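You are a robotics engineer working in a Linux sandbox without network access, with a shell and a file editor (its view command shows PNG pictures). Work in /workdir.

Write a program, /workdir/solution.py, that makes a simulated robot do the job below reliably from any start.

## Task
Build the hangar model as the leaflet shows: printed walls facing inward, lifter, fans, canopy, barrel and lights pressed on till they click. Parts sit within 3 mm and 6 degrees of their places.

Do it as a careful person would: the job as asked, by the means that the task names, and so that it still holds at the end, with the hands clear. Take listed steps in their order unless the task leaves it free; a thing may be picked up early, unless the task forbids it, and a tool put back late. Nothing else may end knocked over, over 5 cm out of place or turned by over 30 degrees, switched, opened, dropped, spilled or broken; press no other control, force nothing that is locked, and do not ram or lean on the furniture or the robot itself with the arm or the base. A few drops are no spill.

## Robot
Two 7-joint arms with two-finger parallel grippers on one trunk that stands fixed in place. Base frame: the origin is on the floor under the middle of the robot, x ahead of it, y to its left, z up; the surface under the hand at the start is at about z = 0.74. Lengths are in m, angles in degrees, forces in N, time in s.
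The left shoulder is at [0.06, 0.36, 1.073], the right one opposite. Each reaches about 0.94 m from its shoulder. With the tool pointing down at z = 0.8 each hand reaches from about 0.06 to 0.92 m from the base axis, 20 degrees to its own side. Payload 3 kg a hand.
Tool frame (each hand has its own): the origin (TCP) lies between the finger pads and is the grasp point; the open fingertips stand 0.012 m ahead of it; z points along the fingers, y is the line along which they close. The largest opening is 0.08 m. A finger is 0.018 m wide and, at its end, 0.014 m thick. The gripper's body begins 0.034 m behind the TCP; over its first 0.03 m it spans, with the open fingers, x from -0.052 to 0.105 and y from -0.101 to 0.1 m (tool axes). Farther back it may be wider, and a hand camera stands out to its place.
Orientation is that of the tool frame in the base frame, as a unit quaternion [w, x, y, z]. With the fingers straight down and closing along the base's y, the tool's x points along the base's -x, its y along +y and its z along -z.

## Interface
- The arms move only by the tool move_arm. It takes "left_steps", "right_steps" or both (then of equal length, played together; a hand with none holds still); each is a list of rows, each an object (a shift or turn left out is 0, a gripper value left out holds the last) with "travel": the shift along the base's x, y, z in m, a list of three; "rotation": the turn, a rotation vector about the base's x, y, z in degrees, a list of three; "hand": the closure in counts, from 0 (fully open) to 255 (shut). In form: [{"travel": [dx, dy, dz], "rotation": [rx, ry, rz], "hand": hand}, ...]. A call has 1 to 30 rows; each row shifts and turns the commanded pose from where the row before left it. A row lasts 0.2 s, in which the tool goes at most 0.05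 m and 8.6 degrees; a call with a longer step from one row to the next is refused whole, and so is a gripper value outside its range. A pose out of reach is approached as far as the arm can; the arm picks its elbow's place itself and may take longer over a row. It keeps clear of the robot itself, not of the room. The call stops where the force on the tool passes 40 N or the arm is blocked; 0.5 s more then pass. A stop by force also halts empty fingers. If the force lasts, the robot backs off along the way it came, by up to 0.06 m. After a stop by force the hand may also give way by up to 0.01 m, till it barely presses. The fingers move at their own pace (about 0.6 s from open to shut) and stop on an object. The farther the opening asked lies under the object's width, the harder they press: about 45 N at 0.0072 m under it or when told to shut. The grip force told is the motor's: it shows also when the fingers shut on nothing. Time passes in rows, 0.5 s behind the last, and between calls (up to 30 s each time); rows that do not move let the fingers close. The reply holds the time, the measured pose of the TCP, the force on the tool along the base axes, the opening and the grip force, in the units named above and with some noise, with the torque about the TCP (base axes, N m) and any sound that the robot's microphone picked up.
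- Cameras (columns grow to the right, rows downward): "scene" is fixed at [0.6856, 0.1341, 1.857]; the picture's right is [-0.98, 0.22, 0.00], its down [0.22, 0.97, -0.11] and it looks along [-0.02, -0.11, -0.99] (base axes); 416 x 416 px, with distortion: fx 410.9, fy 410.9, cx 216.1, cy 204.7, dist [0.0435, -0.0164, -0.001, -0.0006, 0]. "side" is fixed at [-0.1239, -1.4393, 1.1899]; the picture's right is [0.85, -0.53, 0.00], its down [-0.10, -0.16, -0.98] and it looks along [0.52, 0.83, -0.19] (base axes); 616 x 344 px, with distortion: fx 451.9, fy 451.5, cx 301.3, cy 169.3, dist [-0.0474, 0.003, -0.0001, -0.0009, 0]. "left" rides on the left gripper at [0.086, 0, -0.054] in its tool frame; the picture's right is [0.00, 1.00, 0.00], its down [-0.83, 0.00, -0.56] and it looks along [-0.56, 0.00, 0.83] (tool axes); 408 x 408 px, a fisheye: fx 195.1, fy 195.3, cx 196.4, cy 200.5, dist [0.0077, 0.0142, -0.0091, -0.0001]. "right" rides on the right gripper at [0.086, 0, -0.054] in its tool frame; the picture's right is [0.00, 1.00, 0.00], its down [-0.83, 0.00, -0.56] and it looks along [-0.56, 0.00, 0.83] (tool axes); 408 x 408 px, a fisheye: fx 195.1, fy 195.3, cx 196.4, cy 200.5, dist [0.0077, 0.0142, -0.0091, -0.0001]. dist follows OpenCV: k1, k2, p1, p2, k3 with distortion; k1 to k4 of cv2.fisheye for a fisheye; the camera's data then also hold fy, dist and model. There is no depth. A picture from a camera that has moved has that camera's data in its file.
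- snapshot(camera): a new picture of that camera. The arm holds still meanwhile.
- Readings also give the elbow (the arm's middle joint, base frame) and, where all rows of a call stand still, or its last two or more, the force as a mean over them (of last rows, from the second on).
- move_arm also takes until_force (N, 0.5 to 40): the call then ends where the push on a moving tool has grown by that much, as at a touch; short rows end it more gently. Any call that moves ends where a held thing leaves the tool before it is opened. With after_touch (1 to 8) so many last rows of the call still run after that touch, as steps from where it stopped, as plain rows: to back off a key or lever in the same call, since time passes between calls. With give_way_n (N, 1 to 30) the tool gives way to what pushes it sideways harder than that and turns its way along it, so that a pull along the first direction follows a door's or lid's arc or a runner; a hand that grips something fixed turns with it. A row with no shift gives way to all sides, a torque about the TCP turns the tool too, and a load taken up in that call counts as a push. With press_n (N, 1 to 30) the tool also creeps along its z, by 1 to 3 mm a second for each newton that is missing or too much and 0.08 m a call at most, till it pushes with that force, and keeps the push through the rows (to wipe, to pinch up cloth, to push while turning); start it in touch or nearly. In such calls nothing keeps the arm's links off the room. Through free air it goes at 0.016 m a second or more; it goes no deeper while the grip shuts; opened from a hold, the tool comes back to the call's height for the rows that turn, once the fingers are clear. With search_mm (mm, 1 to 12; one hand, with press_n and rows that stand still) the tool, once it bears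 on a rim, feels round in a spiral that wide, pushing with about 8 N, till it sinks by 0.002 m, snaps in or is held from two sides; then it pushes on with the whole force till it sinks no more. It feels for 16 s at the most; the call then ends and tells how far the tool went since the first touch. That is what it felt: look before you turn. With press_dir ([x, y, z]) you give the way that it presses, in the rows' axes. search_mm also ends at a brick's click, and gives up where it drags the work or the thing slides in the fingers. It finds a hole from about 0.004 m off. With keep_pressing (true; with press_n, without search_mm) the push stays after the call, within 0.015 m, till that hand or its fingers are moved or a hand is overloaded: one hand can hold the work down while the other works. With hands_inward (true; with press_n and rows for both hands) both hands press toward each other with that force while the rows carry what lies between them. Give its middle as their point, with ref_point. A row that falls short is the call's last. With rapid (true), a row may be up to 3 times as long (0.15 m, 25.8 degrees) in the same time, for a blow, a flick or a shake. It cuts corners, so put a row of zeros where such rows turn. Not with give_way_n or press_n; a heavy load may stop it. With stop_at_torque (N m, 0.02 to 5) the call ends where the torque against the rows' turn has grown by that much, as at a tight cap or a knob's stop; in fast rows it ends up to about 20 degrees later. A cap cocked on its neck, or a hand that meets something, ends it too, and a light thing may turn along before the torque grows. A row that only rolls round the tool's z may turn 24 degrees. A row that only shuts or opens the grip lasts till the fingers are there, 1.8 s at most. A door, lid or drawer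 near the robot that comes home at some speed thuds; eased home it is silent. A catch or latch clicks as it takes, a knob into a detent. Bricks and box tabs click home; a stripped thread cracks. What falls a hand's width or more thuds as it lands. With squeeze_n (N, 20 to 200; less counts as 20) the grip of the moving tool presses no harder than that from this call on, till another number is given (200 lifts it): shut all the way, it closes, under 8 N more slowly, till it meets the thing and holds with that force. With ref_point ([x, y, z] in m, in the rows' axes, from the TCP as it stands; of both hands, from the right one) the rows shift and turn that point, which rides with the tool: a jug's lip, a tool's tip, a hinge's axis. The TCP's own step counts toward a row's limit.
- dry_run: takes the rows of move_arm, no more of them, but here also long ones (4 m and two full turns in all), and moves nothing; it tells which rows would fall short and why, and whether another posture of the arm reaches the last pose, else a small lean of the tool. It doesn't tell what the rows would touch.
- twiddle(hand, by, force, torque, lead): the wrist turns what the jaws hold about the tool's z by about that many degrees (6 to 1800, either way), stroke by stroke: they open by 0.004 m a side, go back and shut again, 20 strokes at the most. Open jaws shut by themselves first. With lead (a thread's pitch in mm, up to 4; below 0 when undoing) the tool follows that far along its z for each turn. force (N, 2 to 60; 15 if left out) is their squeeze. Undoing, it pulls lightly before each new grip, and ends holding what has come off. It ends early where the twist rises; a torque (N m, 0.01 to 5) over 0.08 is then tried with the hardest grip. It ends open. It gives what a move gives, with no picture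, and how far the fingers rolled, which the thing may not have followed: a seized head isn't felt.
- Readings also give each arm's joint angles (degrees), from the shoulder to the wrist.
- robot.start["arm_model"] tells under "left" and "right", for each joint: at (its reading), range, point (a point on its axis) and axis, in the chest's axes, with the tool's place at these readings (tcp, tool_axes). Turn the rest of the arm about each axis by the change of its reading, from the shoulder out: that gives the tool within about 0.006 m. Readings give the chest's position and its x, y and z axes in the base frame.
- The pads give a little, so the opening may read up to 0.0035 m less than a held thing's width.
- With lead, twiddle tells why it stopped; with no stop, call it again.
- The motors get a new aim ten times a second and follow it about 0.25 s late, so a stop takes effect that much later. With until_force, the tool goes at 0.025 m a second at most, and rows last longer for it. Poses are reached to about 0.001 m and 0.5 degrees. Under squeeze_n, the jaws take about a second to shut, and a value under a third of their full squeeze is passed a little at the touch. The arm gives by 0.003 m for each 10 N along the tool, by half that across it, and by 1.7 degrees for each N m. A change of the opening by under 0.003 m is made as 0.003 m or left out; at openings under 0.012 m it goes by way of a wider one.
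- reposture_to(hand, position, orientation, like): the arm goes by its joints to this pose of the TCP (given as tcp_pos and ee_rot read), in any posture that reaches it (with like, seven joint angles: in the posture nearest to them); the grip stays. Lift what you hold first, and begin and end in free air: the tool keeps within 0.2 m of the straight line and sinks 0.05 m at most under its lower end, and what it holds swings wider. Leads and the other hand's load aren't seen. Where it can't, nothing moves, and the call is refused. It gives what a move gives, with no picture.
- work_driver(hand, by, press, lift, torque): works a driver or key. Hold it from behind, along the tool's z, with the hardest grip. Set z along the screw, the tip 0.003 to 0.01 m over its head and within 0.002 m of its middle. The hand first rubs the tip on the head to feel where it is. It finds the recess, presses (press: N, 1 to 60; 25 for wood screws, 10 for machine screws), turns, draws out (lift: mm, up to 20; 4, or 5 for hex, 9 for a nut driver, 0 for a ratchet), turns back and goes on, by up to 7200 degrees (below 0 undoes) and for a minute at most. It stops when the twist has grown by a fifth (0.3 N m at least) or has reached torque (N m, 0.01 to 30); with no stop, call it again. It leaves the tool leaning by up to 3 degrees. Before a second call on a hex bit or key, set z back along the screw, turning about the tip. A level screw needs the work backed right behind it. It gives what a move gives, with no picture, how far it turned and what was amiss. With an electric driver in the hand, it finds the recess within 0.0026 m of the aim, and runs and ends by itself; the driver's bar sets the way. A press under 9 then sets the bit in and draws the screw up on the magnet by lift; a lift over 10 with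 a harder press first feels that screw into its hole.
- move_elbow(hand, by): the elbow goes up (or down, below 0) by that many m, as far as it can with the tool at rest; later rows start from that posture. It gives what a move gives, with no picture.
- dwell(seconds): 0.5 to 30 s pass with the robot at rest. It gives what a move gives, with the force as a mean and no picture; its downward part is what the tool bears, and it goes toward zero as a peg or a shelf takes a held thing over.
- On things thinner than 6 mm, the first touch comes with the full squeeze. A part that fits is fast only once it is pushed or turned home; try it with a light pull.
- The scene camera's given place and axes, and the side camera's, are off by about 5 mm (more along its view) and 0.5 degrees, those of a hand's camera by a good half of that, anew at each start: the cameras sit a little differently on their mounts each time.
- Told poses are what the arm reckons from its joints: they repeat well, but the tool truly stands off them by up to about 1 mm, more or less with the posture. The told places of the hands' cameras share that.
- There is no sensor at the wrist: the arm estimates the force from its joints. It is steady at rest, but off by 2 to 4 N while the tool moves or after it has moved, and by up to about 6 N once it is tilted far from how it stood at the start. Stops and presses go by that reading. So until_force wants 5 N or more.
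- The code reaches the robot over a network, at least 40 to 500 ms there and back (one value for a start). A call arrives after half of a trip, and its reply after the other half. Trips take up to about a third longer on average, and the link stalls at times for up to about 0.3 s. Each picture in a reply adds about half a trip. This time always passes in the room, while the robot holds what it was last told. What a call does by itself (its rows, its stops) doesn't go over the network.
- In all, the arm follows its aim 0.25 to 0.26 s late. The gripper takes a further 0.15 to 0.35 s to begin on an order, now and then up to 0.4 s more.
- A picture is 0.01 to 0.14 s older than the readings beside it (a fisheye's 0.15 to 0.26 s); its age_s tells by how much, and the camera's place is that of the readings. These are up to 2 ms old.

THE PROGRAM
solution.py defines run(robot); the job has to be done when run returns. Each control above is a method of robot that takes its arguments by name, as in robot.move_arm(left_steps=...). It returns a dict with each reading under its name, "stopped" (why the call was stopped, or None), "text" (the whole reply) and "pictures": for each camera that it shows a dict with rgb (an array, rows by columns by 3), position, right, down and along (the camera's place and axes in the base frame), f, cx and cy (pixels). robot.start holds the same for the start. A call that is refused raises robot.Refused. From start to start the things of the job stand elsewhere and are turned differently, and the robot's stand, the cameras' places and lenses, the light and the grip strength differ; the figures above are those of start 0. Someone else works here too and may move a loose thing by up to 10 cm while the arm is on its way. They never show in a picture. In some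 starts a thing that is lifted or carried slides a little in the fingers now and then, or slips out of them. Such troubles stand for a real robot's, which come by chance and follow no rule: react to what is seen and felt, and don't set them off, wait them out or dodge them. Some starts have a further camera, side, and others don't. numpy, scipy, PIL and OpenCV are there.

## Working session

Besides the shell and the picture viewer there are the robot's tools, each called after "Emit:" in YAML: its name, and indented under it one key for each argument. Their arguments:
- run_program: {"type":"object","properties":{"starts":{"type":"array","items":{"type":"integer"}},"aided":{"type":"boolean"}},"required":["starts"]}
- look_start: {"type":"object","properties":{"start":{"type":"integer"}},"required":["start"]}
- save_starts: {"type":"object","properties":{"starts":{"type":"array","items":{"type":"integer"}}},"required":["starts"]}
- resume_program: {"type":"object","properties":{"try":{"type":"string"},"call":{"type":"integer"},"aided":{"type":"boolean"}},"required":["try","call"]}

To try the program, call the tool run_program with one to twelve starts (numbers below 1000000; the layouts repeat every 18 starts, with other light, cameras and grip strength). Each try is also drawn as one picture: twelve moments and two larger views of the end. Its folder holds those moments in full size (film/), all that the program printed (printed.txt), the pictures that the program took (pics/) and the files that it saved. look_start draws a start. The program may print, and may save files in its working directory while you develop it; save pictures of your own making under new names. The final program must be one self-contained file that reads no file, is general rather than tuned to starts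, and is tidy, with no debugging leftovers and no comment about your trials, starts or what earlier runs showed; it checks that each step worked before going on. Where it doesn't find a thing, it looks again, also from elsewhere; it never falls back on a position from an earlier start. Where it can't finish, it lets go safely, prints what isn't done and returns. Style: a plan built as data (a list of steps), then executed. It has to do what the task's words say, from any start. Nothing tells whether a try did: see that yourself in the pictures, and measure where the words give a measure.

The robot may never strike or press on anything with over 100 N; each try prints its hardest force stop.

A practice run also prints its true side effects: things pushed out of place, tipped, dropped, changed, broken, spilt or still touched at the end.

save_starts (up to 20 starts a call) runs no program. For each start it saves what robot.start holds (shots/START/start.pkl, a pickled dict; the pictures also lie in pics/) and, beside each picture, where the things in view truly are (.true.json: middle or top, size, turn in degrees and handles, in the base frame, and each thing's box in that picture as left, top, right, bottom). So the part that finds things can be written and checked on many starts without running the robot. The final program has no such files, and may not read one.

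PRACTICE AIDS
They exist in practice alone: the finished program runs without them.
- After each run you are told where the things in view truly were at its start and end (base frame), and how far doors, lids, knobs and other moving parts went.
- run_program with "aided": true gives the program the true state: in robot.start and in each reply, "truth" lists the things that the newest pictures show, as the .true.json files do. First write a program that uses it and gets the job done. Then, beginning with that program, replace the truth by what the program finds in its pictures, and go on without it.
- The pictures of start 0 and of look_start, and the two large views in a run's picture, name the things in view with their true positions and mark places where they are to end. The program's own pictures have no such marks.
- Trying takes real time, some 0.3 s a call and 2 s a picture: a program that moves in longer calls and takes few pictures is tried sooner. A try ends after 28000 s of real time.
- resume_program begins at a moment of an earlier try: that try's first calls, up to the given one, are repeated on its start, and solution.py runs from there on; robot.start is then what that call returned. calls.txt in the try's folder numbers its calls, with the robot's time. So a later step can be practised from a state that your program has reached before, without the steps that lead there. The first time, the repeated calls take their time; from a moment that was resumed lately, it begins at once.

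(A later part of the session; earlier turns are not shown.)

```bash
cd /workdir && ls src && wc -l src/* && cat build.sh lg.sh ed.py
```

```text
p1_geom.py
p2_models.py
p3_vision.py
p4_find.py
p5_arm.py
p6_plan.py
p7_bench.py
p8_build.py
z_debug.py
  233 src/p1_geom.py
  184 src/p2_models.py
  208 src/p3_vision.py
  257 src/p4_find.py
  152 src/p5_arm.py
  277 src/p6_plan.py
  137 src/p7_bench.py
  452 src/p8_build.py
  115 src/z_debug.py
 2015 total
#!/bin/sh
# build.sh [final] | build.sh 'RESUME="runs/009_start1/state3.pkl"'
cd /workdir
cat src/p*.py > solution.py
if [ "$1" != final ]; then cat src/z_debug.py >> solution.py; echo "$1" >> solution.py; fi
python3 -c "import ast;ast.parse(open('solution.py').read())"
#!/bin/sh
# lg.sh run from to : compact log
d=$(ls -d /workdir/runs/$1* | head -1)
awk -v a=${2:-0} -v b=${3:-99999} '{n=substr($1,2)+0; if(substr($1,1,1)=="#") c=n; if(c>=a&&c<=b) print}' $d/log.txt | grep -v ' look v' | sed -E 's/stopped in row ([0-9]+) \((left|right) hand\): /STOP\1 /; s/the force on the tool changed.*/force/; s/ +/ /g; s/press_dir=\[0, 0, -1\]//; s/until_force/uf/; s/ move / /; s/it sank and bears.*/sank/' | cut -c1-${4:-170}
def sub(f,*prs):
    s=open('/workdir/src/'+f).read()
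    for a,b in zip(prs[::2],prs[1::2]):
        assert s.count(a)==1,(f,s.count(a),a); s=s.replace(a,b)
    open('/workdir/src/'+f,'w').write(s)
def between(f,a,b,new):
    s=open('/workdir/src/'+f).read(); i=s.index(a); j=s.index(b,i) if b else len(s)
    open('/workdir/src/'+f,'w').write(s[:i]+new+s[j:])
```

```bash
cd /workdir && cat src/p8_build.py
```

```text
# ---------------------------------------------------------------- the plan

@dataclass
class Step:
    """A part's place on the base (mm), how far above it the part meets its pin, post or groove, and how it seats."""
    kind: Kind
    at: tuple = (0, 0, 0)
    lead: float = 0
    yaw: float = 0
    clicks: bool = False
    action: str = "carry"

    @property
    def place(self):
        return pose(np.array(self.at) * MM) @ turn(Z, self.yaw)


PLAN = [
    Step(BARREL, (-50, 20, 0), 8, clicks=True),
    Step(HULL, (27, -24, 0), 7, clicks=True),
    Step(FAN, (9.5, 16.2, 4.5), 6, clicks=True),
    Step(FAN, (9.5, -64.2, 4.5), 6, clicks=True),
    Step(CANOPY, (30.6, -24, 19.7), 6, clicks=True),
    Step(BASE, action="draw_nearer"),
    Step(PILLAR, (-95, -35, 0), 89),
    Step(PILLAR, (-95, 60, 0), 89),
    Step(PILLAR, (0, 60, 0), 89),
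    Step(PILLAR, (95, 60, 0), 89),
    Step(WINDOW_WALL, (-47.5, 60, 0), 70),
    Step(PIPE_WALL, (-95, 12.5, 0), 70, yaw=90),
    Step(DOOR_WALL, (47.5, 60, 0), 70),
    Step(RAIL, (0, 12.5, 70), 19),
    Step(LIGHT, (95, 60, 80), 9, clicks=True),
    Step(LIGHT, (-95, -35, 80), 9, clicks=True),
]

# Tool poses over the base: ahead, height, yaw and pitch. Camera places over the table: ahead and outward.
CALIBRATION_POSES = [(0, 0.9, -20, 0), (0, 0.93, -25, 30), (-0.06, 0.9, -110, 0), (-0.11, 0.9, -25, -20),
                     (-0.07, 0.9, 60, 0)]
SWEEPS = [[(-0.13, 0.17), (0.06, 0.19), (0.06, 0.39), (-0.13, 0.39)],
          [(-0.22, 0.05), (-0.22, 0.29), (-0.03, 0.46), (0.1, 0.3), (-0.03, 0.27), (-0.05, 0.1)]]


# ---------------------------------------------------------------- doing it

class Builder:
    def __init__(self, robot):
        self.arms = [Arm(robot, hand) for hand in HANDS]
        self.bench, self.sweeps = None, itertools.cycle(SWEEPS[::-1])

    # ---- getting about

    def outline(self, arm):
        points = [BODY_POINTS, finger_points(arm.opening)]
        return np.vstack(points + ([apply(arm.grasp, arm.load.kind.shape.skin)] if arm.load else []))

    def lifts(self, arm, poses):
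        """How far each tool pose has to rise to keep well clear of everything."""
        relief, outline = self.bench.relief(arm.load), self.outline(arm)
        bodies = (np.vstack([apply(T, outline), arm.joint_points(T)]) for T in poses)
        return np.array([max(0, 0.014 - relief.clearance(body, 15)) for body in bodies])

    def make_way_for(self, arm):
        for other in self.arms:
            if other is not arm and gap(other.aim, other.home)[0] > 0.05:
                self.go(other, other.home)

    def go(self, arm, goal):
        """Rises, crosses at a clear height and comes down to the goal; the last stretch it feels its way."""
        if goal is not arm.home:
            self.make_way_for(arm)
        inward = [shifted(T, (arm.home - T)[:3, 3] * (0.6, 0.6, 0)) for T in (arm.aim, goal)]
        for route in ([arm.aim, goal], [arm.aim, *inward, goal]):
            path = [arm.aim] + [T for A, B in zip(route, route[1:]) for T in arm.between(A, B, 0.012, 5)]
            heights = np.array(path)[:, 2, 3] + self.lifts(arm, path)
            if heights.max() < 1.1:
                break
        else:
            raise Trouble("no clear way")
        waypoints = [shifted(T, Z * (heights.max() - T[2, 3])) for T in route]
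        arm.move(*waypoints, shifted(goal, Z * (heights[-1] - goal[2, 3])))
        if heights[-1] > goal[2, 3] + MM and arm.feel(Z * (goal[2, 3] - heights[-1]), 12, 5 * MM):
            raise Trouble("something is in the way")

    def look_from(self, arm, eye):
        """Takes a picture from as near that place as reach and room allow."""
        back = unit((arm.shoulder - eye) * (1, 1, 0))
        poses = [tool_pose(eye + back * retreat, heading(-back), pitch)
                 for retreat in np.arange(0, 0.3, 0.02) for pitch in (0, 15)]
        poses = [T for T in (T @ pose(-arm.mount[:3, 3]) for T in poses) if arm.posture(T)[0] < WRIST_REACH - 0.01]
        lift, T = min(zip(self.lifts(arm, poses), poses), key=lambda option: option[0] > 0.12)
        self.go(arm, shifted(T, Z * lift))
        return arm.look()

    def nearest_arm(self, point):
        return min(self.arms, key=lambda arm: np.linalg.norm(point - arm.shoulder))

    # ---- looking

    def spot_base(self, arm):
        for x, y in ((0.68, 0.05), (0.76, 0.12), (0.58, -0.05), (0.7, 0.3)):
            arm.move(tool_pose((x, y * arm.side, 0.97), -20 * arm.side))
            base = find_base(arm.look())
            if base is not None:
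                return base
        raise Trouble("the base isn't to be seen")

    def calibrate(self, arm):
        base, views = self.bench.base.pose, []
        for ahead, z, yaw, pitch in CALIBRATION_POSES:
            arm.move(tool_pose((base[0, 3] + ahead, base[1, 3] + 0.02 * arm.side, z), yaw * arm.side, pitch))
            views.append(arm.look())
        found = calibrate(views, base)
        if not found:
            raise Trouble("the views of the base don't agree")
        arm.mount, self.bench.base.pose = arm.mount @ found[0], found[1]
        plate = apply(found[1], BASE.shape.skin[BASE.shape.paint == "grey"])
        arm.grey = np.median(np.vstack([view.colours(plate) for view in views]), 0)
        for view in views:
            view.pose, view.grey = view.tool @ arm.mount, arm.grey
        return views

    def sweep(self, arm, places):
        return [self.look_from(arm, self.bench.middle + (x, y * arm.side, 0.22)) for x, y in places]

    def survey(self):
        left, right = self.arms
        right.move(right.home)
        self.bench, views = Bench(self.spot_base(left)), []
        for arm in self.arms:
            views += self.calibrate(arm)[::2] + self.sweep(arm, SWEEPS[0])
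            self.go(arm, arm.home)
        self.bench.find_missing(views)
        if self.bench.missing():
            self.search()

    def search(self):
        """Looks over the table from other places than the last time."""
        places, views = next(self.sweeps), []
        for arm in self.arms:
            arm.grip(FULL_OPENING)
            views += self.sweep(arm, places)
        self.bench.find_missing(views)

    def look_at_base(self):
        arm = self.nearest_arm(self.bench.base.pose[:3, 3])
        for offset in ((-0.08, 0, 0.22), (-0.02, -0.08, 0.22), (-0.12, 0.08, 0.22)):
            view = self.look_from(arm, self.bench.base.pose[:3, 3] + offset)
            base = find_base(view)
            if base is not None:
                return self.bench.move_base(base)
        raise Trouble("the base isn't to be seen")

    def views_of(self, thing):
        """Pictures from above and from two sides; of a lying part, from its ends."""
        arm = self.nearest_arm(thing.centre)
        arm.grip(FULL_OPENING)
        toward = thing.centre - arm.shoulder
        if abs(thing.pose[2, 2]) < 0.7:
            way, places = thing.pose[:3, 2], ((0.08, 0), (-0.08, 0), (0, 0))
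        else:
            way, places = toward, ((-0.05, 0.07), (-0.05, -0.07), (0, 0))
        frame, height = pose(thing.centre) @ turn(Z, heading(way)), 0.1 + 0.6 * thing.kind.shape.radius
        return [self.look_from(arm, apply(frame, (x, y, height))) for x, y in places]

    def study(self, part):
        """Looks closely at a loose part, following it if it has moved. One that isn't there counts as missing."""
        for _ in range(3):
            views, was = self.views_of(part), part.centre
            if part.kind in WALLS:
                return
            if not any(self.bench.locate(part, views, within) for within in (0.04, 0.16)):
                break
            if np.linalg.norm(part.centre - was) < 0.02:
                return
        self.bench.parts.remove(part)
        raise Trouble(f"the {part.kind.name} isn't where it was")

    # ---- choosing

    def planner(self, part, goal, banned=(), without=()):
        return Planner(self.arms, self.bench.relief(part, *without), self.bench.floor, part.kind, goal, banned)

    def plan(self, part, goal, method):
        """What that method of the planner proposes, checked for reach; None if there is nothing."""
        banned = []
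        for _ in range(8):
            transfer = method(self.planner(part, goal, banned), part.pose)
            if transfer.cost == np.inf:
                break
            arm, tools = transfer.pick.arm, [transfer.pick.tool, transfer.place.tool]
            self.make_way_for(arm)
            failed = next((T for k, T in enumerate(tools) if not arm.can_reach(*tools[:k + 1])), None)
            if failed is None:
                return transfer
            banned.append((arm, failed))
        return None

    def put_aside(self, part, goal):
        self.study(part)
        transfer = self.plan(part, goal, Planner.aside)
        if transfer:
            self.pick(part, transfer.pick)
            self.set_down(transfer.place)
        return bool(transfer)

    def make_room(self, part, goal):
        """Puts aside a loose part that is in the hand's way, or else drags the part into the open."""
        others = [p for p in self.bench.parts if p is not part and not p.built and p.kind not in WALLS]
        for other in sorted(others, key=lambda p: np.linalg.norm(p.centre - part.centre)):
            distance = np.linalg.norm(other.centre - [part.centre, goal[:3, 3]], axis=1).min() - other.kind.shape.radius
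            if distance < 0.12 and self.planner(part, goal, without=[other]).next_transfer(part.pose).cost < np.inf:
                if self.put_aside(other, goal):
                    return
        stroke = self.plan(part, goal, Planner.drag)
        if not stroke:
            raise Trouble(f"there is no way to take the {part.kind.name}")
        self.drag(part, stroke)

    # ---- taking and setting down

    def drag(self, part, stroke):
        arm = stroke.pick.arm
        arm.grip(0)
        self.go(arm, shifted(stroke.pick.tool, Z * 0.02))
        if arm.feel(-Z * 0.028, 6, 2 * MM):
            arm.move(shifted(arm.aim, -Z * 1.5 * MM))
            arm.feel((stroke.place.part - stroke.pick.part)[:3, 3], 15, 4 * MM)
            part.pose = shifted(part.pose, (arm.tool - stroke.pick.tool)[:3, 3] * (1, 1, 0))
        self.let_go(arm, 0)

    def resting_pose(self, arm, part, T):
        shape = part.kind.shape
        seen, share = fit_edges([arm.look().behind(self.bench.covers(part))], shape, T, resting(shape, T))
        if share < PART_SHARE or gap(seen, T)[0] > 4 * MM:
            raise Trouble(f"the {part.kind.name} isn't where it was")
        return seen @ turn(Z, np.degrees(twist_between(seen, T)[5]) * (part.kind.fold == ROUND))

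    def take(self, part, stance):
        """Shuts the fingers on the part. Gives its pose in the tool's axes."""
        arm, grasp = stance.arm, stance.hold.grasp
        hover = shifted(stance.tool, Z * 0.04)
        arm.grip(stance.opening)
        self.go(arm, shifted(hover, Z * self.lifts(arm, [hover])))
        T = self.resting_pose(arm, part, stance.part)
        tool = T @ inverse(grasp)
        if arm.feel((tool - arm.aim)[:3, 3] + Z * 3 * MM, 10, 5 * MM):
            raise Trouble("the fingers met something")
        arm.move(shifted(tool, (arm.aim - arm.tool)[:3, 3]), travel=2 * MM)
        part.pose = self.resting_pose(arm, part, T)
        slip = twist_between(arm.tool, part.pose @ inverse(grasp)) * BETWEEN_PADS
        arm.grip(0)
        if not -4.5 * MM < arm.opening - stance.hold.width < 1.5 * MM or arm.opening < 1 * MM:
            arm.grip(stance.opening)
            raise Trouble(f"the fingers missed the {part.kind.name}")
        return nudged(np.eye(4), slip) @ grasp

    def pick(self, part, stance):
        arm = stance.arm
        arm.grasp, arm.load, arm.source = self.take(part, stance), part, stance
        arm.move(shifted(arm.aim, Z * 0.025), travel=8 * MM)

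    def let_go(self, arm, opening):
        if arm.load:
            arm.load.pose, arm.load = arm.tool @ arm.grasp, None
        arm.grip(opening)
        arm.move(shifted(arm.aim, Z * 0.048), travel=0.012)

    def set_down(self, stance):
        arm = stance.arm
        lead = SLOT_DEPTH * (arm.load.kind in WALLS)
        self.go(arm, shifted(stance.part @ inverse(arm.grasp), Z * (lead + 0.02)))
        self.sight_load(arm, arm.look())
        tool = stance.part @ inverse(arm.grasp)
        if lead:
            self.slide_in(arm, tool, lead, 2 * MM)
        else:
            arm.feel(Z * ((tool - arm.tool)[2, 3] - 1 * MM), 6)
        self.let_go(arm, stance.opening)

    # ---- fitting

    def sight_load(self, arm, view):
        """Measures how the part sits in the fingers. Tells whether it shows clearly."""
        shape, views = arm.load.kind.shape, [view.behind(self.bench.covers(arm.load))]
        spread, fits = np.array([0.3 * MM, 0.2 * MM, 0.5 * MM, 0.002, 0.02, 0.002]), []
        for slide in np.array([0, 3, 6, 9]) * MM:
            tool = shifted(view.tool, -Z * slide)
            T, share = fit_edges(views, shape, tool @ arm.grasp,
                                 lambda T: twist_between(tool, T @ inverse(arm.grasp)) / spread)
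            fits.append((share + 0.08 * (slide == 0), T))
        share, T = max(fits, key=lambda fit: fit[0])
        if share > PART_SHARE:
            arm.grasp = inverse(view.tool) @ T
        return share > PART_SHARE

    def sight(self, arm):
        """Measures the base and the part in the hand in one picture."""
        view, bench = arm.look(), self.bench
        if not self.sight_load(arm, view):
            raise Trouble(f"the {arm.load.kind.name} has shifted in the fingers")
        covers = [p.cover for p in bench.parts if p is not arm.load] + [(arm.load.kind.shape, view.tool @ arm.grasp)]
        base, share = fit_edges([view.behind(covers)], BASE.shape, bench.base.pose, level_at(PLATE_Z, 1 * MM, 0.002))
        if share < BASE_SHARE:
            raise Trouble("the base isn't where it was")
        bench.move_base(base)

    @staticmethod
    def slide_in(arm, seat, lead, enough):
        """Lowers the part onto its pin or into its groove. Tells whether it came near enough to its seat."""
        arm.settle(shifted(seat, Z * (lead + 1.5 * MM)), arm.grasp[:3, 3])
        for attempt in range(4):
            if attempt:
                arm.feel_round()
            short = (arm.tool - seat)[2, 3]
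            arm.feel(-Z * (short + 8 * MM), travel=max(1 * MM, short / 24))
            if (arm.tool - seat)[2, 3] < enough:
                return True
        return False

    def fit(self, step, stance):
        arm, part, lead, base = stance.arm, stance.arm.load, step.lead * MM, self.bench.base
        place = inverse(base.pose) @ stance.part

        def seat(height=0.0):
            return shifted(base.pose @ place @ inverse(arm.grasp), Z * height)

        self.go(arm, seat(lead + 0.022))
        self.sight(arm)
        for _ in range(3):
            arm.move(seat(lead + 7 * MM), travel=5 * MM)
            self.sight(arm)
            arm.clicks = 0
            entered = self.slide_in(arm, seat(), lead, lead - 1.5 * MM if step.clicks else 2.5 * MM)
            if entered and step.clicks:
                arm.feel(-Z * 0.03, PRESS_FORCE, 1 * MM)
            if arm.clicks or (arm.tool - seat())[2, 3] < 2.5 * MM:
                break
            arm.move(shifted(arm.aim, Z * (seat(lead + 0.01) - arm.aim)[2, 3]), travel=5 * MM)
        else:
            raise Trouble(f"the {part.kind.name} doesn't go home")
        self.let_go(arm, stance.opening)
        part.pose = base.pose @ place
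        if step.clicks and not arm.clicks:
            self.press_home(arm)
        part.built = self.bench.shows(part, [arm.look()]) or self.bench.shows(part, self.views_of(part))
        if not part.built:
            raise Trouble(f"the {part.kind.name} doesn't sit in its place")

    def press_home(self, arm):
        """Presses the part under the hand with the shut fingertips."""
        above, opening = arm.aim, arm.opening
        arm.grip(0)
        arm.feel(-Z * 0.07, PRESS_FORCE + 5, 2.5 * MM)
        arm.move(above, travel=0.01)
        arm.grip(opening)

    # ---- the steps

    def carry(self, step):
        """Brings a part one stage on toward the step's place. Tells whether it now sits there."""
        if not self.bench.loose(step.kind):
            self.search()
        goal = self.bench.base.pose @ step.place
        part = min(self.bench.loose(step.kind), default=None, key=lambda p: self.planner(p, goal).direct(p.pose).cost)
        if not part:
            raise Trouble(f"no {step.kind.name} is to be seen")
        self.study(part)
        transfer = self.plan(part, goal, Planner.next_transfer)
        if not transfer:
            self.make_room(part, goal)
        elif transfer.final:
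            self.pick(part, transfer.pick)
            self.fit(step, transfer.place)
        else:
            self.pick(part, transfer.pick)
            self.set_down(transfer.place)
        return part.built

    def draw_nearer(self, _):
        """Slides the base a little toward the robot by a post if no arm could otherwise bring each wall to its place."""
        bench, base = self.bench, self.bench.base
        trips = [np.array([tool_pose(T[:3, 3] + Z * 0.06) for T in (wall.pose, base.pose @ step.place)])
                 for step in PLAN if step.kind in WALLS for wall in bench.loose(step.kind)]
        stretches = np.array([[arm.posture(trip)[0].max() for arm in self.arms] for trip in trips] + [[0, 0]])
        worst = stretches[stretches.min(1).argmax()]
        way = unit((self.arms[worst.argmin()].shoulder - bench.middle) * (1, 1, 0))
        shift = (bench.middle + way * BASE_SHIFT - base.pose[:3, 3]) * (1, 1, 0)
        if worst.min() < WRIST_REACH + 0.02 or np.linalg.norm(shift) < 8 * MM:
            return True
        goal = shifted(base.pose, shift)
        taken = Relief(bench.middle, [Thing(BASE, goal)])
        for part in bench.parts:
            if not part.built and taken.clearance(apply(part.pose, part.kind.shape.skin), 15) < -3 * MM:
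                return not self.put_aside(part, goal)
        transfer = self.plan(base, goal, Planner.direct)
        if transfer:
            arm = transfer.pick.arm
            grasp = self.take(base, transfer.pick)
            arm.feel(shift, 20, 3 * MM)
            bench.move_base(arm.tool @ grasp)
            self.let_go(arm, transfer.place.opening)
            self.look_at_base()
        return not transfer

    def free_hands(self):
        """Puts back what a hand still holds, notes where a lost part fell, and lifts the hands clear."""
        for arm in self.arms:
            if arm.load and arm.opening < 0.4 * arm.source.hold.width:
                arm.load.pose = self.bench.floor.lowered(arm.load.kind.shape.corners, arm.tool @ arm.grasp)
                arm.load = None
            lift = self.lifts(arm, [arm.aim])[0]
            if lift:
                arm.move(shifted(arm.aim, Z * min(lift + 0.01, 0.15)), travel=8 * MM)
            if arm.load:
                self.set_down(arm.source)

    def do(self, step):
        """Tells whether the step got done."""
        troubled = False
        for _ in range(CARRIES):
            try:
                if troubled:
                    self.free_hands()
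                    self.look_at_base()
                    troubled = False
                if getattr(self, step.action)(step):
                    return True
            except Trouble:
                troubled = True
        return False

    def finish(self):
        self.free_hands()
        for arm in self.arms:
            self.go(arm, arm.home)


BETWEEN_PADS = np.array([1, 0, 1, 0, 1, 0])
PRESS_FORCE = 30
SLOT_DEPTH = 14 * MM
CARRIES = 8


def run(robot):
    builder = Builder(robot)
    builder.survey()
    left = list(itertools.dropwhile(builder.do, PLAN))
    builder.finish()
    print("Not done: " + ", ".join(step.kind.name for step in left) if left else "The hangar is built.")
```

```bash
cd /workdir && cat src/p1_geom.py src/p2_models.py
```

```text
"""Builds the hangar model of the leaflet with two arms and their hand cameras."""
import copy
import itertools
from collections import Counter
from dataclasses import dataclass, field
from functools import cache, cached_property

import cv2
import numpy as np
from scipy.optimize import least_squares
from scipy.spatial.transform import Rotation

MM = 0.001
X, Y, Z = np.eye(3)
HANDS = ("left", "right")
SIDE = {"left": 1, "right": -1}


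# ---------------------------------------------------------------- poses (4 x 4)

def pose(position=(0, 0, 0), axes=np.eye(3)):
    T = np.eye(4)
    T[:3, :3], T[:3, 3] = axes, position
    return T


def turn(axis, degrees):
    return pose(axes=cv2.Rodrigues(np.radians(degrees) * np.asarray(axis, float))[0])


def inverse(T):
    return pose(-T[:3, :3].T @ T[:3, 3], T[:3, :3].T)


def apply(T, points):
    """Points moved by a pose, or by each of a stack of poses."""
    return np.asarray(points) @ T[..., :3, :3].swapaxes(-1, -2) + (T[:3, 3] if T.ndim == 2 else T[:, None, :3, 3])


def shifted(T, by):
    return pose(T[:3, 3] + by, T[:3, :3])


def swung(T, vector, point):
    """T turned about a point by a rotation vector (radians, base axes)."""
    return pose(point, cv2.Rodrigues(np.asarray(vector, float))[0]) @ shifted(T, -point)


def swing_onto(a, b):
    """The rotation vector of the shortest turn that takes direction a to direction b."""
    axis = np.cross(a, b)
    return unit(axis if axis.any() else X) * np.arctan2(np.linalg.norm(axis), a @ b)


def nudged(T, twist):
    """T moved by a small shift and turn in its own axes."""
    return T @ pose(twist[:3], cv2.Rodrigues(np.asarray(twist[3:], float))[0])


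def rotation_vector(axes):
    return Rotation.from_matrix(axes).as_rotvec()


def twist_between(A, B):
    D = inverse(A) @ B
    return np.r_[D[:3, 3], rotation_vector(D[:3, :3])]


def gap(A, B):
    """Distance (m) and angle (degrees) between two poses."""
    twist = twist_between(A, B)
    return np.linalg.norm(twist[:3]), np.degrees(np.linalg.norm(twist[3:]))


def unit(v):
    return v / (np.linalg.norm(v, axis=-1, keepdims=True) + 1e-12)


def heading(v):
    return np.degrees(np.arctan2(v[1], v[0]))


def wrapped(degrees):
    return (degrees + 180) % 360 - 180


# ---------------------------------------------------------------- shapes

class Solid:
    """A convex body between two matching loops of corners, given in mm."""

    def __init__(self, lower, upper, paint=None, top_paint=None):
        n = len(lower)
        self.corners = np.vstack([lower, upper]) * MM
        self.faces = [list(range(n)), list(range(n, 2 * n))]
        self.faces += [[i, (i + 1) % n, (i + 1) % n + n, i + n] for i in range(n)]
        self.paints = [paint, top_paint or paint] + [paint] * n
        self.centre = self.corners.mean(0)
        self.radius = np.linalg.norm(self.corners - self.centre, axis=1).max()
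        normals = []
        for face in self.faces:
            loop = self.corners[face]
            normal = unit(np.cross(loop - loop[0], np.roll(loop, -1, 0) - loop[0]).sum(0) / MM ** 2)
            normals.append(normal * np.sign(normal @ (loop.mean(0) - self.centre)))
        self.normals = np.array(normals)
        self.offsets = (self.corners @ self.normals.T).max(0)
        self.edges = [edge for i in range(n) for edge in (
            (i, (i + 1) % n, 0, i + 2), (i + n, (i + 1) % n + n, 1, i + 2), (i, i + n, i + 2, (i - 1) % n + 2))]
        self.outlines = [np.vstack([np.linspace(a, b, 1 + int(np.linalg.norm(b - a) / 0.02), endpoint=False)
                                    for a, b in zip(self.corners[face], self.corners[np.roll(face, -1)])])
                         for face in self.faces]

    def distance(self, points):
        """How far the points lie outside (below 0: inside); a little short near the edges."""
        return (points @ self.normals.T - self.offsets).max(-1)

    def hides(self, eye, points, grown=0.0):
        """Which of the points the body covers, seen from the eye."""
        height = self.normals @ eye - self.offsets - grown
        rate = (points - eye) @ self.normals.T
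        rate[np.abs(rate) < 1e-12] = 1e-12
        cut = -height / rate
        return np.where(rate < 0, cut, 0).max(1) < np.where(rate > 0, cut, 1).min(1)


def prism(outline, low, high, *paints):
    return Solid([(x, y, low) for x, y in outline], [(x, y, high) for x, y in outline], *paints)


def slab(profile, half_width, *paints):
    return Solid([(x, -half_width, z) for x, z in profile], [(x, half_width, z) for x, z in profile], *paints)


def rectangle(xs, ys):
    return [(xs[0], ys[0]), (xs[1], ys[0]), (xs[1], ys[1]), (xs[0], ys[1])]


def box(xs, ys, zs, *paints):
    return prism(rectangle(xs, ys), *zs, *paints)


def circle(radius, z, at=(0, 0), n=24):
    a = (np.arange(n) + 0.5) * 2 * np.pi / n
    radius *= np.pi / n / np.sin(np.pi / n)
    return np.c_[at[0] + radius * np.cos(a), at[1] + radius * np.sin(a), np.full(n, z)]


def cylinder(radius, zs, *paints, at=(0, 0), top_radius=None, n=24):
    return Solid(circle(radius, zs[0], at, n), circle(top_radius or radius, zs[1], at, n), *paints)


def along(a, b, spacing):
    n = max(1, round(np.linalg.norm(b - a) / spacing))
    return a + np.outer((np.arange(n) + 0.5) / n, b - a)


@dataclass
class Mark:
    """A line on a face (mm): a thin stroke, or the border of a patch that lies to the line's left."""
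    path: object
    tint: tuple
    normal: tuple = (0, 0, 1)
    paint: str = None
    stroke: bool = False
    closed: bool = True

    def encloses(self, points, normals):
        path = np.array(self.path, float)
        u = unit(path[1] - path[0])
        axes = np.array([u, np.cross(self.normal, u), self.normal])
        outline = np.float32((path - path[0]) @ axes[:2].T)
        return np.array([abs(z) < 0.1 and n @ self.normal > 0 and cv2.pointPolygonTest(outline, (x, y), False) > 0
                         for (x, y, z), n in zip((points / MM - path[0]) @ axes.T, normals)])


class Shape:
    """Convex solids with marks, sampled along their edges and over their skin."""

    def __init__(self, solids, marks=(), spacing=1.0, grain=2.5):
        self.solids = solids
        self.corners = np.vstack([solid.corners for solid in solids])
        self.centre = (self.corners.min(0) + self.corners.max(0)) / 2
        self.radius = np.linalg.norm(self.corners - self.centre, axis=1).max()
        self.sample_edges(marks, spacing * MM)
        self.sample_skin(grain * MM)
        for mark in marks:
            if mark.paint:
                self.paint[mark.encloses(self.skin, self.patch)] = mark.paint

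    def distance(self, points, but=None):
        return np.min([s.distance(points) for s in self.solids if s is not but] + [np.ones(points.shape[:-1])], 0)

    def hides(self, eye, points, grown=0.0):
        return np.any([solid.hides(eye, points, grown) for solid in self.solids], 0)

    def sample_edges(self, marks, spacing):
        rows = []
        for solid in self.solids:
            for i, j, f, g in solid.edges:
                a, b, n, m = solid.corners[i], solid.corners[j], solid.normals[f], solid.normals[g]
                points = along(a, b, spacing)
                step = (b - a) / len(points)
                for own, other in ((n, m), (m, n)):
                    beyond = points + 0.2 * MM * unit(other - own * (own @ other)) - 0.05 * MM * own
                    points = points[self.distance(beyond, solid) > 0]
                rows += [np.r_[p, step, n, m, 0, 0, 0, n @ m < 0.6, 0] for p in points]
        for mark in (mark for mark in marks if mark.tint):
            path = np.array(mark.path, float) * MM
            for a, b in list(zip(path, np.roll(path, -1, 0)))[:None if mark.closed else -1]:
                points = along(a, b, spacing)
                rows += [np.r_[p, (b - a) / len(points), mark.normal, mark.normal, unit(np.array(mark.tint)),
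                               1, mark.stroke] for p in points]
        rows = np.array(rows)
        self.edge, self.step, self.face_a, self.face_b, self.tint = (rows[:, k:k + 3] for k in range(0, 15, 3))
        self.sharp, self.stroke = rows[:, 15] > 0, rows[:, 16] > 0

    def sample_skin(self, grain):
        rows, paints = [], []
        for solid in self.solids:
            for face, normal, paint in zip(solid.faces, solid.normals, solid.paints):
                loop = solid.corners[face]
                u = unit(loop[1] - loop[0])
                axes = np.array([u, np.cross(normal, u)])
                flat = (loop - loop[0]) @ axes.T
                lines = [along(flat[:, [k]].min(0), flat[:, [k]].max(0), grain)[:, 0] for k in (0, 1)]
                points = loop[0] + np.array(list(itertools.product(*lines))) @ axes
                points = points[solid.distance(points) < 1e-6]
                area = cv2.contourArea(np.float32(flat / MM)) * MM ** 2 / max(1, len(points))
                points = points[self.distance(points + 0.1 * MM * normal, solid) > 0]
                rows += [np.r_[p, normal * area] for p in points]
                paints += [paint] * len(points)
        self.skin, self.patch = np.array(rows)[:, :3], np.array(rows)[:, 3:]
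        self.paint = np.array(paints, object)


# ---------------------------------------------------------------- the kit (mm; a part's origin is under its middle)

DARKER, LIGHTER, YELLOWER, GREYER = (-1, -1, -1), (1, 1, 1), (1, 0.6, -1), (-0.5, 0.3, 1)
POSTS = [(-95, 60), (0, 60), (95, 60), (-95, -35)]
SLOTS = (-52, 0, 52)
RING_CENTRE, RING_RADIUS = (20, -24), 53.8


def on_top(xs, ys, z, tint, paint):
    return Mark([(x, y, z) for x, y in rectangle(xs, ys)], tint, paint=paint)


def on_front(outline, tint, paint):
    return Mark([(x, -1.5, z) for x, z in outline], tint, (0, -1, 0), paint)


def socket(radius, at=(0, 0)):
    return Mark(circle(radius, 0, at, 12)[::-1], DARKER, (0, 0, -1), "dark")


POST_SHAPE = Shape([solid for x, y in POSTS for solid in (
    box((x - 3.25, x + 3.25), (y - 3.25, y + 3.25), (0, 69)), cylinder(2.25, (69, 89), at=(x, y), n=12))], (), 9, 9)


def base_shape():
    solids = [box((-120, 120), (-85, 85), (-16, 0), "dark", "grey")] + POST_SHAPE.solids
    marks = [Mark(circle(RING_RADIUS, 0, RING_CENTRE, 96), YELLOWER, stroke=True),
             Mark([(82.6, -38, 0), (105.8, -24, 0), (82.6, -10, 0)], LIGHTER, paint="white")]
    marks += [Mark([(x, -83, 0), (x, 83, 0)], DARKER, stroke=True, closed=False) for x in range(-100, 101, 20)]
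    marks += [Mark([(-118, y, 0), (118, y, 0)], DARKER, stroke=True, closed=False) for y in 21.25 * np.arange(-3, 4)]
    return Shape(solids, marks, spacing=2.5, grain=8)


def hull_shape():
    solids = [box((-35.5, 20.5), (-15.9, 15.9), (0, 19.7), "white"),
              slab([(20.5, 0.5), (35.5, 4.2), (35.5, 8.4), (20.5, 19.4)], 14.5, "orange")]
    solids += [prism([(-31.5, 15.9 * s), (4.9, 15.9 * s), (-6.2, 52 * s), (-28.4, 52 * s)], 0.5, 4.5, "white")
               for s in (1, -1)]
    solids += [cylinder(1.9, (z, z + 6), "white", at=(x, y), n=8)
               for x, y, z in ((-17.5, 40.3, 4.5), (-17.5, -40.3, 4.5), (-2.4, 0, 19.7), (9.6, 0, 19.7))]
    marks = [on_top((x, x + 3), (-11.1, 11.1), 19.7, (0, -0.6, -1), "orange") for x in (-33.5, -27.5, -21.5)]
    return Shape(solids, marks, grain=3)


def pillar_shape():
    solids = [box(sorted((2 * sx, 10.9 * sx)), sorted((2 * sy, 10.9 * sy)), (0, 70), "slate")
              for sx in (1, -1) for sy in (1, -1)] + [box((-6.6, 6.6), (-6.6, 6.6), (0, 70), "slate")]
    bore = rectangle((-3.65, 3.65), (-3.65, 3.65))
    return Shape(solids, [Mark([(x, y, 70) for x, y in bore], DARKER),
                          Mark([(x, y, 0) for x, y in bore[::-1]], DARKER, (0, 0, -1))], grain=3)


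def rail_shape():
    solids = [box((-106, 106), (36.5, 58.5), (0, 10), "yellow"), box((-106, -84), (-58.5, 36.5), (0, 10), "yellow")]
    return Shape(solids, [Mark(circle(3, 10, (x, y - 12.5), 12), DARKER) for x, y in POSTS], spacing=2, grain=5)


def wall_shape(ground, prints):
    marks = [on_front(rectangle((-40.4, 40.4), (0.1, 62)), None, ground),
             on_front(rectangle((-40.4, 40.4), (62, 67.9)), None, "dark"),
             Mark([(-40, -1.5, 62), (40, -1.5, 62)], DARKER, (0, -1, 0), closed=False)]
    return Shape([box((-40.5, 40.5), (-1.5, 1.5), (0, 68), "pale")], marks + prints, spacing=1.5, grain=3)


def pipe(x, z, tint, paint):
    return on_front([(x, z), (32.5, z), (32.5, z + 5), (x + 4, z + 5), (x + 4, 62), (x, 62)], tint, paint)


def holder_shape(filled):
    ridges = [box((-40, 40), sorted((y + 2 * s, y + 9 * s)), (6, 20), "wood") for y in SLOTS for s in (1, -1)]
    walls = [box((-40.5, 40.5), (y - 1.5, y + 1.5), (6, 74)) for y in filled]
    return Shape([box((-40, 40), (-70, 70), (0, 6), "wood")] + ridges + walls, spacing=2, grain=6)


def leaflet_shape():
    profile = [(0, 0), (193, 0), (193, 265), (158, 265), (0, 8)]
    return Shape([Solid(*([(x, y, z) for y, z in profile] for x in (-212, 212)), "white")], spacing=8, grain=20)


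def fan_shape():
    marks = [Mark(circle(8.1, 12.4), GREYER, paint="pale"), socket(2.5)]
    return Shape([cylinder(10.5, (0, 12.4), "orange")], marks, grain=2)


def canopy_shape():
    body = slab([(-12.8, 0), (12.8, 0), (12.8, 8), (3.3, 13.5), (-12.8, 13.5)], 10, "blue")
    hollow = Mark([(x, y, 0) for x, y in rectangle((-13, 13), (10, -10))], None, (0, 0, -1), "dark")
    return Shape([body], [hollow], grain=2)


def light_shape():
    return Shape([cylinder(8.1, (0, 13), "iron"), cylinder(7.2, (13, 17.3), "amber"),
                  cylinder(7.2, (17.3, 20), "amber", top_radius=4.1)], grain=2)


@dataclass
class Grip:
    """Where the pads may take a part (mm), along which of its axes they close, and how wide it is there."""
    point: tuple
    width: float
    axis: np.ndarray = field(default_factory=Y.copy)
    cost: float = 0.0


@dataclass(eq=False)
class Kind:
    """A sort of thing. Ups are its axes that can point up at rest; it looks the same fold times round its z."""
    name: str
    shape: Shape
    grips: tuple = ()
    ups: tuple = (Z,)
    fold: int = 1
    reversible: bool = False

    @cached_property
    def symmetries(self):
        turns = [turn(Z, 360 * k / self.fold) for k in range(self.fold)]
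        return np.array(turns + [swung(T, np.pi * X, self.shape.centre) for T in turns if self.reversible])


ROUND = 24
WALL_GRIPS = [Grip((x, 0, 56), 3, cost=abs(x) / 30) for x in (0, -20, 20)]
BASE = Kind("base", base_shape(), [Grip((*POSTS[3], 57), 6.5, axis) for axis in (X, Y)])
MAT = Kind("mat", Shape([box((-400, 400), (-150, 150), (-10, 0), "dark", "green")], spacing=8, grain=20))
LEAFLET = Kind("leaflet", leaflet_shape())
HOLDER = Kind("holder", holder_shape(()), fold=2)
FULL_HOLDER = Kind("holder", holder_shape(SLOTS), fold=2)
BARREL = Kind("barrel", Shape([cylinder(10.9, (0, 30), "red")], [socket(2.5)], grain=2),
              [Grip((0, 0, 18), 21.5), Grip((0, 0, 15), 30, Z, 0.5)], (Z, X, -Z), ROUND)
HULL = Kind("lifter", hull_shape(), [Grip((-9, 0, 12), 32), Grip((9, 0, 12), 32, cost=0.3)])
FAN = Kind("fan", fan_shape(), [Grip((0, 0, 7), 20.5), Grip((0, 0, 6.4), 12.8, Z, 0.5)], (Z, X, -Z), ROUND)
CANOPY = Kind("canopy", canopy_shape(), [Grip((0, 0, 7), 20), Grip((0, 0, 6), 26, X, 0.6)], (Z, X, Y, -X, -Y, -Z))
PILLAR = Kind("pillar", pillar_shape(),
              [Grip((0, 0, 57), 22), Grip((0, 0, 40), 22, cost=0.3), Grip((0, 0, 35), 70, Z, 0.5)], (Z, X), 4, True)
RAIL = Kind("rail", rail_shape(), [Grip((x, 47.5, 5), 22, cost=abs(x + 30) / 60) for x in (-30, -65, 30, 65)]
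            + [Grip((-95, y, 5), 22, X, 1.3 - y / 100) for y in (10, -12, -42)])
LIGHT = Kind("light", light_shape(), [Grip((0, 0, 8), 16.2)], (Z, X), ROUND)
WINDOW_WALL = Kind("window wall", wall_shape("pale", [
    on_front(rectangle((x - 8.5, x + 8.5), (31, 52.7)), DARKER, "slate") for x in (-20, 0, 20)]), WALL_GRIPS)
PIPE_WALL = Kind("pipe wall", wall_shape("leaf", [
    pipe(-24.5, 18, LIGHTER, "pale"), pipe(-15, 29, (1, 0, 0), "wood"), pipe(-5.3, 40, LIGHTER, "pale")]), WALL_GRIPS)
DOOR_WALL = Kind("door wall", wall_shape("orange", [
    on_front(rectangle((-23.5, 23.5), (0.2, 51)), GREYER, "pale")]), WALL_GRIPS)
WALLS = (WINDOW_WALL, PIPE_WALL, DOOR_WALL)


# ---------------------------------------------------------------- the gripper (mm, tool axes)

def tapered(*ends):
    """A body between two rectangles, each given as its xs, ys and z."""
    return Solid(*([(x, y, z) for x, y in rectangle(xs, ys)] for xs, ys, z in ends))


def finger_shape(side):
    def section(inner, outer, half_width, z):
        return (-half_width, half_width), (inner * side, outer * side), z
    return Shape([tapered(section(0, 14, 9, 12), section(0, 16, 9.5, -6)),
                  tapered(section(5, 16, 9.5, -6), section(12, 27, 10.5, -24)),
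                  tapered(section(4, 27, 10.5, -24), section(4, 27, 10.5, -36))], spacing=4, grain=6)


PAD_CENTRE = 3.5 * MM
FINGERS = {side: finger_shape(side) for side in (1, -1)}
PALM = Shape([box((-20, 20), (-101, 101), (-108, -34))], spacing=20, grain=20)
HAND = Shape([tapered(((-19, 19), (-101, 101), -34), ((-32, 32), (-101, 101), -108)),
              box((-52, -22), (-16, 16), (-81, -44)),
              slab([(76, -60), (94, -48), (112, -69), (92, -84)], 14),
              slab([(28, -88), (80, -64), (92, -84), (30, -104)], 10)], spacing=6, grain=8)
WRIST = Shape([box((-60, 60), (-90, 90), (-170, -112)), box((-60, 60), (-60, 60), (-290, -170))], spacing=15, grain=25)
BODY_POINTS = np.float32(np.vstack([HAND.corners, HAND.edge, HAND.skin, WRIST.edge, WRIST.skin]))


JOINT_POINTS = np.vstack([circle(75 * np.cos(a), -75 * np.sin(a), n=12) for a in (0, 0.5, 1, 1.4)]) * MM


def finger_points(*openings):
    return np.vstack([points + Y * side * opening / 2 for side, shape in FINGERS.items()
                      for points in (shape.corners, shape.edge, shape.skin) for opening in openings])


def gripper_covers(tool, opening):
    return [(PALM, tool)] + [(shape, tool @ pose(Y * side * opening / 2)) for side, shape in FINGERS.items()]
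```

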